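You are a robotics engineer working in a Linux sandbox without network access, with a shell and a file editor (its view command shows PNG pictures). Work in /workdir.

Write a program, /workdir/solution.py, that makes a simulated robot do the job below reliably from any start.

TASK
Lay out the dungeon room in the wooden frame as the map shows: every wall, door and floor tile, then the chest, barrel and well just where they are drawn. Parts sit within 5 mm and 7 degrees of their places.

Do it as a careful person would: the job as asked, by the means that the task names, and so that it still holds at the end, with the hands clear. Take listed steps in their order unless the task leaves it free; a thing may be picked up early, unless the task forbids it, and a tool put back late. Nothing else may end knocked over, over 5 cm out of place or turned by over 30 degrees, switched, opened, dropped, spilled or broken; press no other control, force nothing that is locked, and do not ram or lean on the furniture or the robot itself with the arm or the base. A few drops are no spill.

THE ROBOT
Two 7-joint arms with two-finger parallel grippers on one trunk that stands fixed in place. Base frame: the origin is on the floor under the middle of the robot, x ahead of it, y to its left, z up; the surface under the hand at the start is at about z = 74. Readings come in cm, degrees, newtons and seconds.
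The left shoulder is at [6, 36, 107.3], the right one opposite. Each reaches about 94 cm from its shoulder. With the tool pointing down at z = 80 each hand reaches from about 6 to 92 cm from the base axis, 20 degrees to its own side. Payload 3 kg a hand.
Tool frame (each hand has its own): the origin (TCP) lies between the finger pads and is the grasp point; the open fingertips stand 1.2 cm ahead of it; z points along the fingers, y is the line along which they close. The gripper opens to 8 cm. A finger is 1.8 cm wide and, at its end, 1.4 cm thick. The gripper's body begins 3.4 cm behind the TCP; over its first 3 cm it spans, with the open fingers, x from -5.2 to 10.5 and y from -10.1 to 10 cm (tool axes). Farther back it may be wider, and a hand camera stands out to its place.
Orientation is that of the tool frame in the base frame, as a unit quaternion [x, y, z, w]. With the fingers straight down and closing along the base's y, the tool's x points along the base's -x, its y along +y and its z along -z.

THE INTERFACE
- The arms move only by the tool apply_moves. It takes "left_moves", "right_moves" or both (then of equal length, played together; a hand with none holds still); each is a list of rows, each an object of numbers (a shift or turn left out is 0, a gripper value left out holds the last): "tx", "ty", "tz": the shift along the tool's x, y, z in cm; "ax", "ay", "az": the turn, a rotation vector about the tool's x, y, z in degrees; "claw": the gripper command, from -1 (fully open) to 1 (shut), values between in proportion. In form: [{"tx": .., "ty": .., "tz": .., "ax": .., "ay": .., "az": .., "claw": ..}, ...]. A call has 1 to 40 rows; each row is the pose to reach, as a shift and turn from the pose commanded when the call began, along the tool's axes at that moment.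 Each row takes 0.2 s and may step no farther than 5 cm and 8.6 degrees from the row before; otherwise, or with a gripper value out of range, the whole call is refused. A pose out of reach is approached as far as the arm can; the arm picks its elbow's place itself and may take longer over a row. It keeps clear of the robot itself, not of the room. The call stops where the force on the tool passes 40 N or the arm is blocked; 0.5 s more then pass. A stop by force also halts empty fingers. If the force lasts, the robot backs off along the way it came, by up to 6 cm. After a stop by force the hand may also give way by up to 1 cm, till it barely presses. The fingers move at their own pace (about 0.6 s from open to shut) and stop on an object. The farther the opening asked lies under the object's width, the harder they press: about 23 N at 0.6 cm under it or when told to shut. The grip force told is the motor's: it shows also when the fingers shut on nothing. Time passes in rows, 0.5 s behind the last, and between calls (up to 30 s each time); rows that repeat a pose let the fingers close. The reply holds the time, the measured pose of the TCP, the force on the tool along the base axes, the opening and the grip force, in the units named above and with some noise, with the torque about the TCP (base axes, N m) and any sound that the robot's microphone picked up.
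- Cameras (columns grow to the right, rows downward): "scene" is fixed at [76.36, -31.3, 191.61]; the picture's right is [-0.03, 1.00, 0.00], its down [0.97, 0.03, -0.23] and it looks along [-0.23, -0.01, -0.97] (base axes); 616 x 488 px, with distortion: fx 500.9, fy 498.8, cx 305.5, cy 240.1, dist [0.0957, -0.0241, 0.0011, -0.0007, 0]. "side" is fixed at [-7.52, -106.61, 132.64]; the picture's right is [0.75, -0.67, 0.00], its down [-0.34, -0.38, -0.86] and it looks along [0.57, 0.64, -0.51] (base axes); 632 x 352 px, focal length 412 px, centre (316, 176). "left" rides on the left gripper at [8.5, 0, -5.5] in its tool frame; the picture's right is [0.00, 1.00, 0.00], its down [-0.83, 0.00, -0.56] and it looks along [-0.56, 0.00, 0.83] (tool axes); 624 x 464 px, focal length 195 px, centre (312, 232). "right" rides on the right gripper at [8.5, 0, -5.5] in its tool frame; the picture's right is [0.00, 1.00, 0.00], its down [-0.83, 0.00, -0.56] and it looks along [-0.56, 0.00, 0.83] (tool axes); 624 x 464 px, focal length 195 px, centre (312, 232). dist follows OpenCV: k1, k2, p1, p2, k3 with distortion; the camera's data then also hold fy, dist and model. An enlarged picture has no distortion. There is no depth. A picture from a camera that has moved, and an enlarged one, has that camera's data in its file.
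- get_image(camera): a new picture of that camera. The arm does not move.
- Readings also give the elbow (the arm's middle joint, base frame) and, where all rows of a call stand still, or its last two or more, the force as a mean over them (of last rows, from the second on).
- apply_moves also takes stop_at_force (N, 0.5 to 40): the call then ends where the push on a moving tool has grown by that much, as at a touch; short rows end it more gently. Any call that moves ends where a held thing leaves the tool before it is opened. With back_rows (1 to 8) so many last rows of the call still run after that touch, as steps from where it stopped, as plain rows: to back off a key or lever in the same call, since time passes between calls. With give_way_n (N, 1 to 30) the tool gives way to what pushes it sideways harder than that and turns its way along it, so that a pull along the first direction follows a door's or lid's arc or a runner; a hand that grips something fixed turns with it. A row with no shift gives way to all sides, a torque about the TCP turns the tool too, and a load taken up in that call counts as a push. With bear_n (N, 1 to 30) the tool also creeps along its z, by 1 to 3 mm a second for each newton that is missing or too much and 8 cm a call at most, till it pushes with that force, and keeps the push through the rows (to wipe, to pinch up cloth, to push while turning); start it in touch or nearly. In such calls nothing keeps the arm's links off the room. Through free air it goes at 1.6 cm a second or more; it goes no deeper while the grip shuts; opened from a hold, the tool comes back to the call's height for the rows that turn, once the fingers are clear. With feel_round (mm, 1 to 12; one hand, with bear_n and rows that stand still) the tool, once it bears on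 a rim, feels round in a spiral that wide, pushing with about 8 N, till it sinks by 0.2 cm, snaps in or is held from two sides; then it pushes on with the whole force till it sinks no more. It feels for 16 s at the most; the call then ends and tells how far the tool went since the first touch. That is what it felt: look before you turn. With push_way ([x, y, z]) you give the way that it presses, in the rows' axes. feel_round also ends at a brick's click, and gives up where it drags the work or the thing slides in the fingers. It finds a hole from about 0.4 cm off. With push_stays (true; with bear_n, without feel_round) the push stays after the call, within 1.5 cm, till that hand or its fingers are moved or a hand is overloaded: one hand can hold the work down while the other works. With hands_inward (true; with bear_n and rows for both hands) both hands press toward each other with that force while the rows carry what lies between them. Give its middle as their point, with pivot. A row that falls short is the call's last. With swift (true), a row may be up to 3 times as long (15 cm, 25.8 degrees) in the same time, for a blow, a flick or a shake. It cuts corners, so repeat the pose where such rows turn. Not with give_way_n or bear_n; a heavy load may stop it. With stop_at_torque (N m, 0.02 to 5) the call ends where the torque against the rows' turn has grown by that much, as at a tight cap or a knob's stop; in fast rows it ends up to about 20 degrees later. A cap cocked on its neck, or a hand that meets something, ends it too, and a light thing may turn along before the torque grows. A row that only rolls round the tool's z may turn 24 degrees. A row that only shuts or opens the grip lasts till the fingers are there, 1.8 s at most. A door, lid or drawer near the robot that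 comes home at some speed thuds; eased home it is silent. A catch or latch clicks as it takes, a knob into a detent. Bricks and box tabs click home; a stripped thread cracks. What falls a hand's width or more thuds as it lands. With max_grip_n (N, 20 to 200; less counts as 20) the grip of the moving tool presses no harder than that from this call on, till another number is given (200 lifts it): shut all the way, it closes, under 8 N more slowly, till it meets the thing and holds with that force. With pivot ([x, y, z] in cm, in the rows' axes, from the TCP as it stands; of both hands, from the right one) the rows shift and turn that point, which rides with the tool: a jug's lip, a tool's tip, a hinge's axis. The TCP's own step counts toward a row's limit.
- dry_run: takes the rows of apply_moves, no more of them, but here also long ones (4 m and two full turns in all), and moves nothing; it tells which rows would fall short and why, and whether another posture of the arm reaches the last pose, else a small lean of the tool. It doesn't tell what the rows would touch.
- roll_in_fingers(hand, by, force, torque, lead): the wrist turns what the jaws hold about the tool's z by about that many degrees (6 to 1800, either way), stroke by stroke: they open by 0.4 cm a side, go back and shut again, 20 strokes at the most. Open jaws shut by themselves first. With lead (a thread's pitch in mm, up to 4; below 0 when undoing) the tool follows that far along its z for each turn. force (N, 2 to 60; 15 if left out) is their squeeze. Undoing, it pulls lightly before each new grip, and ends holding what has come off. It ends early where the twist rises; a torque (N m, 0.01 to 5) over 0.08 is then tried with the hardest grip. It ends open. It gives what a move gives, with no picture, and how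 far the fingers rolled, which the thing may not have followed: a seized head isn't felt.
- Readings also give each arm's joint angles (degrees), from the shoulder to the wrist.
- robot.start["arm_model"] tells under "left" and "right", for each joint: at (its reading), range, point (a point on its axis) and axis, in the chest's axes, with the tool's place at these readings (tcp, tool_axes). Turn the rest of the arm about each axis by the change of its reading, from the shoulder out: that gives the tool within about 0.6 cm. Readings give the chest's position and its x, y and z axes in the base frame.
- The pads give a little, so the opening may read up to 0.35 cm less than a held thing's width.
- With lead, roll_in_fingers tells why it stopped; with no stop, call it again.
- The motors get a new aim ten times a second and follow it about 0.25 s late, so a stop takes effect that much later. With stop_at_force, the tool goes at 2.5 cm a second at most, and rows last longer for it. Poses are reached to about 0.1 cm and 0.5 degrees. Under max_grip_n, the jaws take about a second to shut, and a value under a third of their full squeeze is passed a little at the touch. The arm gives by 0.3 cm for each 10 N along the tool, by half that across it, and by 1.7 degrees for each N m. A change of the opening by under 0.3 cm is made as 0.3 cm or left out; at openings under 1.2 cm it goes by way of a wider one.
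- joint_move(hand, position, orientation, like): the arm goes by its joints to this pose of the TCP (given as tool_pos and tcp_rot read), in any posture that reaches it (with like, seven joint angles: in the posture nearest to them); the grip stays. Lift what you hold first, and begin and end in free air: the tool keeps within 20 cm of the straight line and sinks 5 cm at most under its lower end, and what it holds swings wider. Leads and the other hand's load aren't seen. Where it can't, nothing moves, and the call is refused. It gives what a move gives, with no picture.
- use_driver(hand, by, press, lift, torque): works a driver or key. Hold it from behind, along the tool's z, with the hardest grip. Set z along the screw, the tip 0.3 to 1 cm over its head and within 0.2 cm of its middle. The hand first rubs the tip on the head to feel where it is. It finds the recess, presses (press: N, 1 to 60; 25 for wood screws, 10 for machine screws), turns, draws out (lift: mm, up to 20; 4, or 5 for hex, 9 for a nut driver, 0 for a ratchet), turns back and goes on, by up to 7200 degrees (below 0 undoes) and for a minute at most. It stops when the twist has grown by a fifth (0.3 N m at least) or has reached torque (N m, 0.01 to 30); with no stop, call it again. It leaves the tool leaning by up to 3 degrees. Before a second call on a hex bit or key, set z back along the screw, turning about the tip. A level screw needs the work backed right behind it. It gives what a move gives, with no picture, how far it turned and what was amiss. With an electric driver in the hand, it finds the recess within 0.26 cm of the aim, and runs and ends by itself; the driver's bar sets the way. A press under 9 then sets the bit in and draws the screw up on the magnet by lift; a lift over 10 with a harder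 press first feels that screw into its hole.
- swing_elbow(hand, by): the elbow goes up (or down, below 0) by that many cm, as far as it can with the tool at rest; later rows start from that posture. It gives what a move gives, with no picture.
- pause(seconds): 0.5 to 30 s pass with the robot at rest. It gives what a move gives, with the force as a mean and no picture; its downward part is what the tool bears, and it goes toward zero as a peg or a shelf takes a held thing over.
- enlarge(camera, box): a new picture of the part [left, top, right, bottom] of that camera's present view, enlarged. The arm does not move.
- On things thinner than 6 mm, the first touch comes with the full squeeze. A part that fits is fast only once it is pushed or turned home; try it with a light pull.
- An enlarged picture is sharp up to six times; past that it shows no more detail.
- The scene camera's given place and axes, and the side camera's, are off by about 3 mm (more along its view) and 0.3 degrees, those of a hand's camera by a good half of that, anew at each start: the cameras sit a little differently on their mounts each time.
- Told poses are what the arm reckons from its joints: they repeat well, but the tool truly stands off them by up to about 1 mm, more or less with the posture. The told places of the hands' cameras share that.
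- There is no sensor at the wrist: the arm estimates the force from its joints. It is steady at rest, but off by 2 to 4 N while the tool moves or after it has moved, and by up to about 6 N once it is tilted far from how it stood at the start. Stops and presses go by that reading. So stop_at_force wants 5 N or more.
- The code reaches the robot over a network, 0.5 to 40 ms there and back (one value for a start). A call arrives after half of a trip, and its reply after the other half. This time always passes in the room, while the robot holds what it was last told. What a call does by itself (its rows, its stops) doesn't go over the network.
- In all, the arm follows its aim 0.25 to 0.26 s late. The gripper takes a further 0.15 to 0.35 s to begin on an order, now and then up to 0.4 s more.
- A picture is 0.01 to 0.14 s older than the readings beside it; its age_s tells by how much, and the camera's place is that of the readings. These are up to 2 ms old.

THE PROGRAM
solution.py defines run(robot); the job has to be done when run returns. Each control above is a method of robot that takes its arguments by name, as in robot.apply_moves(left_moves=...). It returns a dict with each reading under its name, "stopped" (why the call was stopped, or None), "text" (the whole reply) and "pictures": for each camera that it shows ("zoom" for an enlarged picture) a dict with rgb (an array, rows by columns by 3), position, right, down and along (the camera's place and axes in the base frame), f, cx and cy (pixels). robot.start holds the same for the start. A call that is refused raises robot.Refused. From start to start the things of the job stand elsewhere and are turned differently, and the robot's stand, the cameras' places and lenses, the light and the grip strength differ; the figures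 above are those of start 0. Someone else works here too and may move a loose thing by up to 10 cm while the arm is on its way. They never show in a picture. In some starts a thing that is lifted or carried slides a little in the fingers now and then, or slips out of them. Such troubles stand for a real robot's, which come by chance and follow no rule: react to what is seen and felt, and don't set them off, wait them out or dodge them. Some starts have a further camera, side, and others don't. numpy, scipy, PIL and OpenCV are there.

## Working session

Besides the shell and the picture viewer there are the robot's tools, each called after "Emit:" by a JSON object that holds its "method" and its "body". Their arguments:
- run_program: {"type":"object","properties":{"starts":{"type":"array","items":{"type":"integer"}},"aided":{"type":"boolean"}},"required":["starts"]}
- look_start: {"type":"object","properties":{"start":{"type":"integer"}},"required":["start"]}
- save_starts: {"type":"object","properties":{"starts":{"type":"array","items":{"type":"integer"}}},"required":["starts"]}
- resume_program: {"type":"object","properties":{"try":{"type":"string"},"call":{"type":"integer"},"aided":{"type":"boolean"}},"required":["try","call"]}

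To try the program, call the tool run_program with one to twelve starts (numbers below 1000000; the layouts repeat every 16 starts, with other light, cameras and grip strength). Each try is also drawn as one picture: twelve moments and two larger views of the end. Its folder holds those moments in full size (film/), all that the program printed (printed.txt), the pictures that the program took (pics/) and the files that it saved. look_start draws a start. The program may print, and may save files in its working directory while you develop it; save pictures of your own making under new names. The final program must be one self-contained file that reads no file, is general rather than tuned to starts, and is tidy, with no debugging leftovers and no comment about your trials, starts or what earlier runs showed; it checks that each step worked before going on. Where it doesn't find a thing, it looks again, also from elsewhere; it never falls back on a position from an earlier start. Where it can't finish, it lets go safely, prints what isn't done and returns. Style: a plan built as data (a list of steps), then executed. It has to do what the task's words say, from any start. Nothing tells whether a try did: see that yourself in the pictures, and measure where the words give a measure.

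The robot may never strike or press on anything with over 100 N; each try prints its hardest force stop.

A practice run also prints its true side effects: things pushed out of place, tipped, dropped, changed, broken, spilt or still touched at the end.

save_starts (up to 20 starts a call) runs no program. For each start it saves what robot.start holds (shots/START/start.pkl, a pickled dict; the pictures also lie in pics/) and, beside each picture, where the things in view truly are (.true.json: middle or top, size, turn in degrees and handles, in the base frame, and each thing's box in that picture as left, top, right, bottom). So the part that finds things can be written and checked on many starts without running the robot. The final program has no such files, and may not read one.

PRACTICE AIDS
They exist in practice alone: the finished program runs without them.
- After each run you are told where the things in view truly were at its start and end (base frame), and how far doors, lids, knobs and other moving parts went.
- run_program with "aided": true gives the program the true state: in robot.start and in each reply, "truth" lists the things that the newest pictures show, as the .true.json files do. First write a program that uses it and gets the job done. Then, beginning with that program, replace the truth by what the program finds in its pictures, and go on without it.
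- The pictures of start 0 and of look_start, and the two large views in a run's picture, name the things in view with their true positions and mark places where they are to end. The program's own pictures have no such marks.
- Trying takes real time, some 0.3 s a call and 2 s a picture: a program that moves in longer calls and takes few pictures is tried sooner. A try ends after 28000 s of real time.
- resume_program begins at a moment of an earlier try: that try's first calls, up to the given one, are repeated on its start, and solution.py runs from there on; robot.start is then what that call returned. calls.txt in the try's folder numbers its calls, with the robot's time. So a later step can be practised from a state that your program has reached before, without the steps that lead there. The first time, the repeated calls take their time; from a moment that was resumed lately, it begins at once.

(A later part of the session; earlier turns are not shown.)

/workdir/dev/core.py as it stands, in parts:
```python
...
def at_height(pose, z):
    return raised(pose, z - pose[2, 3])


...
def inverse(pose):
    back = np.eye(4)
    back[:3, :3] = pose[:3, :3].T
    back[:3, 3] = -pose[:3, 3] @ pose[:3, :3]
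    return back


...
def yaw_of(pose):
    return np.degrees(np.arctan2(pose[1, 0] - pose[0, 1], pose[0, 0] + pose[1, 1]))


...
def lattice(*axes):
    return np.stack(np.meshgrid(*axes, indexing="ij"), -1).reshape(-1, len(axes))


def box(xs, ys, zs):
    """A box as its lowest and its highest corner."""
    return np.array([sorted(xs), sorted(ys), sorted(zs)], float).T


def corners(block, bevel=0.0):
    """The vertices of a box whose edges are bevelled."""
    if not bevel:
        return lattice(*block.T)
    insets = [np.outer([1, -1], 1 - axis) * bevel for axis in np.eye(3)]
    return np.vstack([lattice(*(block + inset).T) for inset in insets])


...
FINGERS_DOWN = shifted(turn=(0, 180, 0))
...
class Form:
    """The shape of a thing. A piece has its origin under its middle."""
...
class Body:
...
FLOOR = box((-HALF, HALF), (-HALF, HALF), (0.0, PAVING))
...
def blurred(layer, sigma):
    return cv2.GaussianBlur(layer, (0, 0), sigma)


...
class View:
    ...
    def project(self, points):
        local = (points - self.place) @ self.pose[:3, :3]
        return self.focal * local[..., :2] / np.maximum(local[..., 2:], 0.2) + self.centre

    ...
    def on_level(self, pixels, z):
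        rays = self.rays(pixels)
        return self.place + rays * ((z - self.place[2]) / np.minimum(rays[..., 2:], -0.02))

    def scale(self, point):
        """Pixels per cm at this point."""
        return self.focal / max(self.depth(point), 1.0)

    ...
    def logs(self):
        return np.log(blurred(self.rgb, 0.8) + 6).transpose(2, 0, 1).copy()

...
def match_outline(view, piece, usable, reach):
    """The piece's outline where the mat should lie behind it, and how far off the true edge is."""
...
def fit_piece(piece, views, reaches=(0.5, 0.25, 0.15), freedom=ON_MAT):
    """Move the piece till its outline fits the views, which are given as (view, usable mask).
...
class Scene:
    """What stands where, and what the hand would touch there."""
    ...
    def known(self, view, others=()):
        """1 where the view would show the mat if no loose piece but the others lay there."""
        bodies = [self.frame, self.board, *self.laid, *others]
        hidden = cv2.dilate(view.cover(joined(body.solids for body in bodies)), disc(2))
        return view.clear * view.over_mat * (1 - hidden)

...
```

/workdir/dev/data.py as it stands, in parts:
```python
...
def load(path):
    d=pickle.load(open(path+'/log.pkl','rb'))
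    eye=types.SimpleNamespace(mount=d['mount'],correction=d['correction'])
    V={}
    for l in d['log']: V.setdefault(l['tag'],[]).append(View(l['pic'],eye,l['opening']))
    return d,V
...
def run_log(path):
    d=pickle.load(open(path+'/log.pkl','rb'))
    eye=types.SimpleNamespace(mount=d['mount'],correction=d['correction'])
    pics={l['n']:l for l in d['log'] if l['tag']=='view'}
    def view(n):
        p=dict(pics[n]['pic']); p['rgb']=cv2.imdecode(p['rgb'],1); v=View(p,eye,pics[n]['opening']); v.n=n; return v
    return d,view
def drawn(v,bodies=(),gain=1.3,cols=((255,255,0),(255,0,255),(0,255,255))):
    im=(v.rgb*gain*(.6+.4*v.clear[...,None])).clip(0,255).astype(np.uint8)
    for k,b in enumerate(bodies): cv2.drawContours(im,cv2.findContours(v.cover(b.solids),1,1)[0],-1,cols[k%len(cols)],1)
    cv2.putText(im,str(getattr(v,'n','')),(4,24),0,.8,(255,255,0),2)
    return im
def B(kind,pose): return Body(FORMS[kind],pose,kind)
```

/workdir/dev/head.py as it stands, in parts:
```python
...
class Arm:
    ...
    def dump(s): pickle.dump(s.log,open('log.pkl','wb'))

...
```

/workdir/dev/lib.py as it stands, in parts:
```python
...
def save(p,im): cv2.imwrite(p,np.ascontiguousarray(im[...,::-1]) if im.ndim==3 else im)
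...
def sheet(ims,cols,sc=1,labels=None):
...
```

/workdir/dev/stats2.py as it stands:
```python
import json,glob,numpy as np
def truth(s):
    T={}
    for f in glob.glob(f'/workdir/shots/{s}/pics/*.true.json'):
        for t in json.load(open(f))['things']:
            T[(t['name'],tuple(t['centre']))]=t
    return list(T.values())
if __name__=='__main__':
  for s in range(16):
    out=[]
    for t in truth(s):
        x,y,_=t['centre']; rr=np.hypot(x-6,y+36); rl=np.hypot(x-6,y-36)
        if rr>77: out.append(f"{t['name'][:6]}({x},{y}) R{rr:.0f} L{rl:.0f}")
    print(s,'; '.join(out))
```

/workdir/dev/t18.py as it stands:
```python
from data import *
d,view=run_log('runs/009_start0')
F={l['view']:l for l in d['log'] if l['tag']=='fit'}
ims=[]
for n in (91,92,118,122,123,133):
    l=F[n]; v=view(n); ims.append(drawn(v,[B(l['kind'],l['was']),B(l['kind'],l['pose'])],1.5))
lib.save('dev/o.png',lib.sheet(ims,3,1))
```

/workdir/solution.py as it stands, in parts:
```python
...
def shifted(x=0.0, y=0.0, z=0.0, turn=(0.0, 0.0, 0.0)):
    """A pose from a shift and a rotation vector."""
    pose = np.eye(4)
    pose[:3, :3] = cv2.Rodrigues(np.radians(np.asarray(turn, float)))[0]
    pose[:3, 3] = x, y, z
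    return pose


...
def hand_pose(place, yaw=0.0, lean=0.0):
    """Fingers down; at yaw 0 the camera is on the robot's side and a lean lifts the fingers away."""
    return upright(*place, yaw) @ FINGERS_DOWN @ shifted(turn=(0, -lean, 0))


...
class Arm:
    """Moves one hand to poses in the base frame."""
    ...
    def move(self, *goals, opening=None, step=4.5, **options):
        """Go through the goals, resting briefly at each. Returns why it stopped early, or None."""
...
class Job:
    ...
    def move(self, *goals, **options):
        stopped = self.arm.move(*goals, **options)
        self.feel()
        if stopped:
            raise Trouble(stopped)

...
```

View /workdir/dev/o.png

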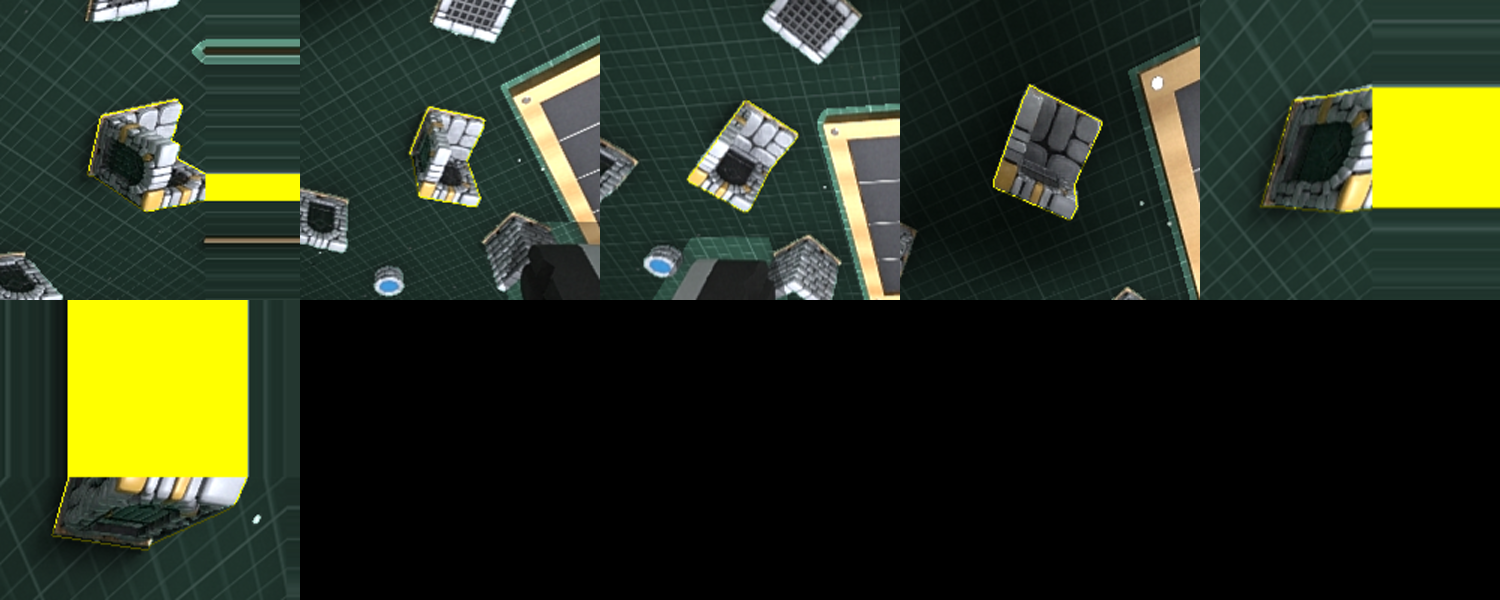

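```bash
cd /workdir && sed -i 's/for n in (91,92,118,122,123,133):/for n in (90,91,117,121,122,132):/' dev/t18.py && python dev/t18.py
```

```text
(no output)
```

View /workdir/dev/o.png

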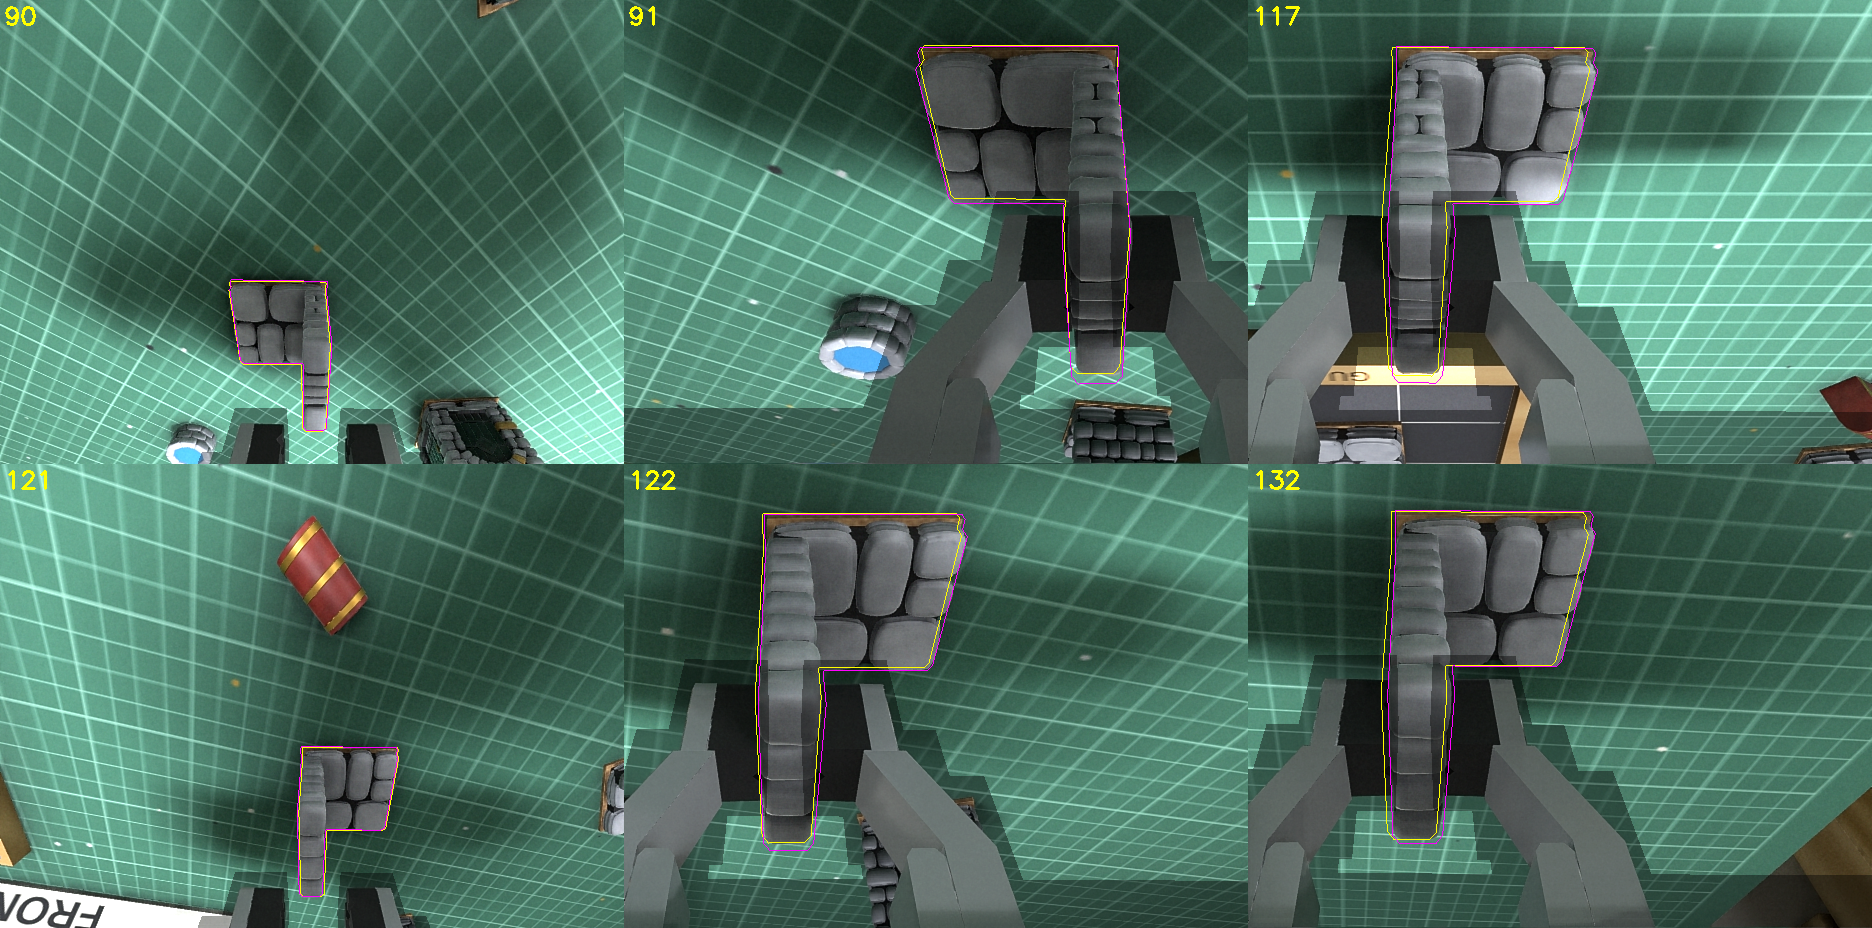

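```bash
cd /workdir && cat > dev/t19.py <<'E'
from data import *
d,view=run_log('runs/009_start0')
sc=Scene(d['frame'],d['board'])
items=[]
for l in d['log']:
    if l['tag']=='fit' and l['kind'] in('wall','door','flagstone','grate'):
        v=view(l['view']); sc.laid=[B(*x) for x in l['laid']]
        us=sc.known(v,[B(*x) for x in l['loose']])
        items.append((l['kind'],v,us,at_height(l['pose'],sc.table),v.opening))
def forms(q):
    y0,y1,top,xh,bev,ph,pb,bh,dz,pt=q
    pav=[corners(box((-bh,bh),(-bh,bh),(dz,0.25+dz))),corners(box((-ph,ph),(-ph,ph),(0.1,pt+dz)),pb)]
    return Form([FLOOR],pav),Form([FLOOR],pav+[corners(box((-xh,xh),(y0,y1),(0.6,top+dz)),bev)])
def cost(q,show=False):
    F,S=forms(q); tot=[]
    for k,v,us,pose,o in items:
        b=Body(F if k in('flagstone','grate') else S,pose); fit_piece(b,[(v,us)],(.25,.15))
        off=match_outline(v,b,us,.25)[3]/v.scale(b.place); off=np.minimum(abs(off),.15)
        tot.append(off.mean())
        if show and k in('wall','door') and o<1.2:
            h=inverse(b.pose)@v.hand; print(k,h[:3,3].round(2),round(yaw_of(h@FINGERS_DOWN),1),round(off.mean(),3))
    return np.mean(tot)
q=np.array([1.41,2.49,5.9,2.47,.15,2.5,.2,2.54,0,.9]); c=cost(q,True); print(c)
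for st in (.06,.04,.02):
    for i in range(len(q)):
        for sg in (1,-1):
            ok=False
            while True:
                r=q.copy(); r[i]+=sg*st
                if r[4]<.02 or r[6]<.02: break
                e=cost(r)
                if e<c-1e-4: q,c,ok=r,e,True
                else: break
            if ok: break
    print(q.round(2),c)
cost(q,True)
E
time python dev/t19.py
```

```text
wall [-0.04  2.03  5.11] 179.7 0.031
wall [-0.06  2.04  5.05] 179.5 0.03
door [0.05 1.92 5.1 ] -0.8 0.053
door [-0.02  2.04  5.11] 179.7 0.036
wall [-0.01  2.03  5.11] -180.0 0.04
wall [0.03 1.91 5.15] -0.1 0.035
wall [-0.04  2.03  5.1 ] 180.0 0.035
wall [-0.12  2.04  5.11] 179.8 0.033
door [0.04 2.02 5.18] 179.7 0.034
0.04139137018379525
[1.41 2.55 5.9  2.53 0.15 2.56 0.2  2.54 0.   0.9 ] 0.03346319176847633
[1.49 2.51 5.9  2.53 0.15 2.56 0.2  2.54 0.   0.9 ] 0.030947084801055257
[ 1.45  2.51  5.9   2.53  0.15  2.56  0.2   2.56 -0.02  0.9 ] 0.029554229529700472
wall [-0.03  2.04  5.11] -179.9 0.02
wall [-0.05  2.03  5.05] 179.9 0.018
door [0.02 1.94 5.1 ] -1.0 0.039
door [-0.    2.04  5.11] -179.8 0.027
wall [0.02 2.04 5.11] -179.8 0.022
wall [-0.    1.92  5.15] -0.1 0.024
wall [-0.02  2.04  5.1 ] -179.7 0.019
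wall [-0.11  2.04  5.11] -179.9 0.019
door [0.05 2.02 5.18] -179.8 0.026
real	1m9.645s
user	1m1.595s
sys	0m7.908s
```

```bash
cd /workdir && awk '$2>812 && $2<826' runs/009_start0/calls.txt; python - <<'E'
import pickle,numpy as np
d=pickle.load(open('runs/009_start0/log.pkl','rb'))
s=''.join(open(f'src/{f}.py').read() for f in ('a_base','b_models','c_arm','d_view'))
s+=f'''
import pickle
def run(robot):
    robot.start.setdefault("chest position",[0,0,107.3])
    robot.start.setdefault("arm_model",{{"right":{{"point":[[0,0,0],[6,-36,0]]}}}})
    arm=Arm(robot,"right"); out=[]
    def shot(tag,box):
        p=robot.enlarge(camera="right",box=box)["pictures"]["zoom"]; out.append(dict(tag=tag,opening=arm.opening,pic=dict(p)))
    arm.move(at_height(arm.pose,91),opening=8)
    for yaw in (90,0,-90):
        base=hand_pose((55,-28,90),yaw)
        for k,(x,y) in enumerate(((0,0),(0,2.5),(0,-2.5),(2.5,0))):
            print(arm.move(base@shifted(x,y,0)) or '',end='')
            shot(f"wide{{yaw}}",[103,0,521,311])
    for yaw in (0,90):
        base=hand_pose((52,-21.5,86),yaw)
        for k,(x,y) in enumerate(((0,0),(0,2),(0,-2),(2,0))):
            print(arm.move(base@shifted(x,y,0)) or '',end='')
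            shot(f"near{{yaw}}",[208,130,416,285])
    pickle.dump(dict(log=out,mount=np.array({d['mount'].tolist()}),correction=np.array({d['correction'].tolist()}),frame=np.array({d['frame'].tolist()}),board=np.array({d['board'].tolist()})),open("log.pkl","wb"))
'''
open('solution.py','w').write(s)
E
```

```text
421 813.0 s apply_moves
422 813.0 s enlarge
423 814.3 s apply_moves
424 818.0 s apply_moves
425 819.0 s apply_moves
426 823.2 s apply_moves
427 824.3 s swing_elbow
428 824.3 s enlarge
```

Emit:
{"method": "resume_program", "body": {"try": "009_start0", "call": 425}}

```text
start 0: the program ran to its end; ended at 853 s after 41 calls; force stops 0; side effects: none; picture: runs/010_start0/film.png
truly, at the start (base frame, cm): flagstone tile middle [62.7, -14.5, 74.4], turned 11.0 degrees; iron grate tile middle [40.9, -48.1, 74.4], turned 131.0 degrees; flagstone tile middle [51.7, -17.5, 74.4], turned -11.0 degrees; flagstone tile middle [76.3, -63.0, 74.4], turned 100.0 degrees; straight wall tile middle [63.5, -5.9, 76.9], turned -167.0 degrees; double door corner tile middle [50.8, -55.4, 76.9], turned 133.0 degrees; blind corner tile middle [38.4, -10.9, 76.9], turned -160.0 degrees; straight wall tile middle [41.7, -37.6, 76.9], turned -90.0 degrees; straight wall tile middle [47.6, 9.8, 76.9], turned -176.0 degrees; door wall tile middle [52.0, -70.4, 76.9], turned 39.0 degrees; straight wall tile middle [41.1, -25.0, 76.9], turned -88.0 degrees; straight wall tile middle [34.4, -73.1, 76.9], turned -121.0 degrees; straight wall tile middle [59.0, 11.0, 76.9], turned 130.0 degrees; blind corner tile middle [66.3, -54.9, 76.9], turned 29.0 degrees; door wall tile middle [76.6, 1.7, 76.9], turned 119.0 degrees; blind corner tile middle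 [30.6, -44.7, 76.9], turned -159.0 degrees
truly, at the end (base frame, cm): flagstone tile middle [63.6, -34.4, 75.3], turned 0.0 degrees; iron grate tile middle [63.8, -39.5, 75.3], turned 90.0 degrees; flagstone tile middle [58.5, -34.4, 75.3], turned 0.0 degrees; flagstone tile middle [58.7, -39.5, 75.3], turned -180.0 degrees; straight wall tile middle [58.8, -44.6, 77.8], turned -180.0 degrees; double door corner tile middle [50.8, -55.4, 76.9], turned 133.0 degrees; blind corner tile middle [38.4, -10.9, 76.9], turned -160.0 degrees; straight wall tile middle [68.9, -39.5, 77.8], turned -90.0 degrees; straight wall tile middle [58.9, -29.3, 77.8], turned 0.0 degrees; door wall tile middle [63.9, -44.6, 77.8], turned -180.0 degrees; straight wall tile middle [68.8, -34.4, 77.8], turned -89.0 degrees; straight wall tile middle [53.5, -39.5, 77.8], turned 90.0 degrees; straight wall tile middle [64.0, -29.3, 77.8], turned 0.0 degrees; blind corner tile middle [66.3, -54.9, 76.9], turned 29.0 degrees; door wall tile middle [51.8, -21.3, 76.5], turned 21.0 degrees; blind corner tile middle [30.6, -44.7, 76.9], turned -159.0 degrees
```

```bash
cd /workdir; ls runs | tail -3
```

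```text
008_start0
009_start0
010_start0
```

```bash
cd /workdir && cat > src/g_stereo.py <<'E'


# ---------------------------------------------------------------------------- finding a lost piece

def grain(view):
    """The picture's fine texture at an even contrast; nan behind the hand."""
    grey = view.logs.mean(0)
    detail = grey - blurred(grey, 3.0)
    return np.where(view.clear > 0, detail / np.sqrt(blurred(detail ** 2, 3.0) + 0.02 ** 2), np.nan)


def heights_seen(views, table):
    """For each pixel of the first view, the height at which the others show the same; else nan."""
    first, *others = views
    grains = [grain(view) for view in views]
    quad = np.float32(lattice((0, first.size[0]), (0, first.size[1] / 2)))
    levels = table + np.arange(-0.45, 9.5, 0.15)
    costs = []
    for level in levels:
        unlike = []
        for view, texture in zip(others, grains[1:]):
            warp = cv2.getPerspectiveTransform(quad, np.float32(view.project(first.on_level(quad, level))))
            warped = cv2.warpPerspective(texture, warp, tuple(first.size.tolist()), borderValue=np.nan,
                                         flags=cv2.INTER_LINEAR | cv2.WARP_INVERSE_MAP)
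            unlike.append(blurred(np.fmin((warped - grains[0]) ** 2, 2.0), 2.2)[::2, ::2])
        costs.append(sum(unlike) - np.max(unlike, axis=0))       # one view may be blocked
    costs = np.array(costs)
    best = costs[1:-1].argmin(0) + 1
    below, least, above = (np.take_along_axis(costs, best[None] + k, 0)[0] for k in (-1, 0, 1))
    rival = np.where(np.abs(np.arange(len(levels))[:, None, None] - best) > 4, costs, np.inf).min(0)
    heights = levels[best] + 0.075 * (below - above) / np.maximum(below - 2 * least + above, 1e-6)
    sure = (least < 0.5) & (least < 0.6 * rival - 0.02) & (least <= np.minimum(below, above))
    return np.where(sure, heights, np.nan).astype(np.float32)
E
cat > dev/t20.py <<'E'
from data import *
import time
d,V=load('runs/010_start0'); sc=Scene(d['frame'],d['board'])
ims=[]
for tag in ('wide90','wide0','near0'):
    t=time.time(); h=heights_seen(V[tag],sc.table); print(time.time()-t,np.isfinite(h).mean())
    im=cv2.applyColorMap(np.uint8(np.nan_to_num((h-sc.table+.3)/8*255).clip(0,255)),cv2.COLORMAP_TURBO)[...,::-1].copy(); im[np.isnan(h)]=0
    ims+=[drawn(V[tag][0]),cv2.resize(im,None,fx=2,fy=2,interpolation=0)]
lib.save('dev/o.png',lib.sheet(ims[::2]+ims[1::2],3,1))
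E
python dev/t20.py
```

```text
2.0227644443511963 0.45740771441202477
1.9946069717407227 0.5273264809902741
1.5312237739562988 0.22159593280282935
```

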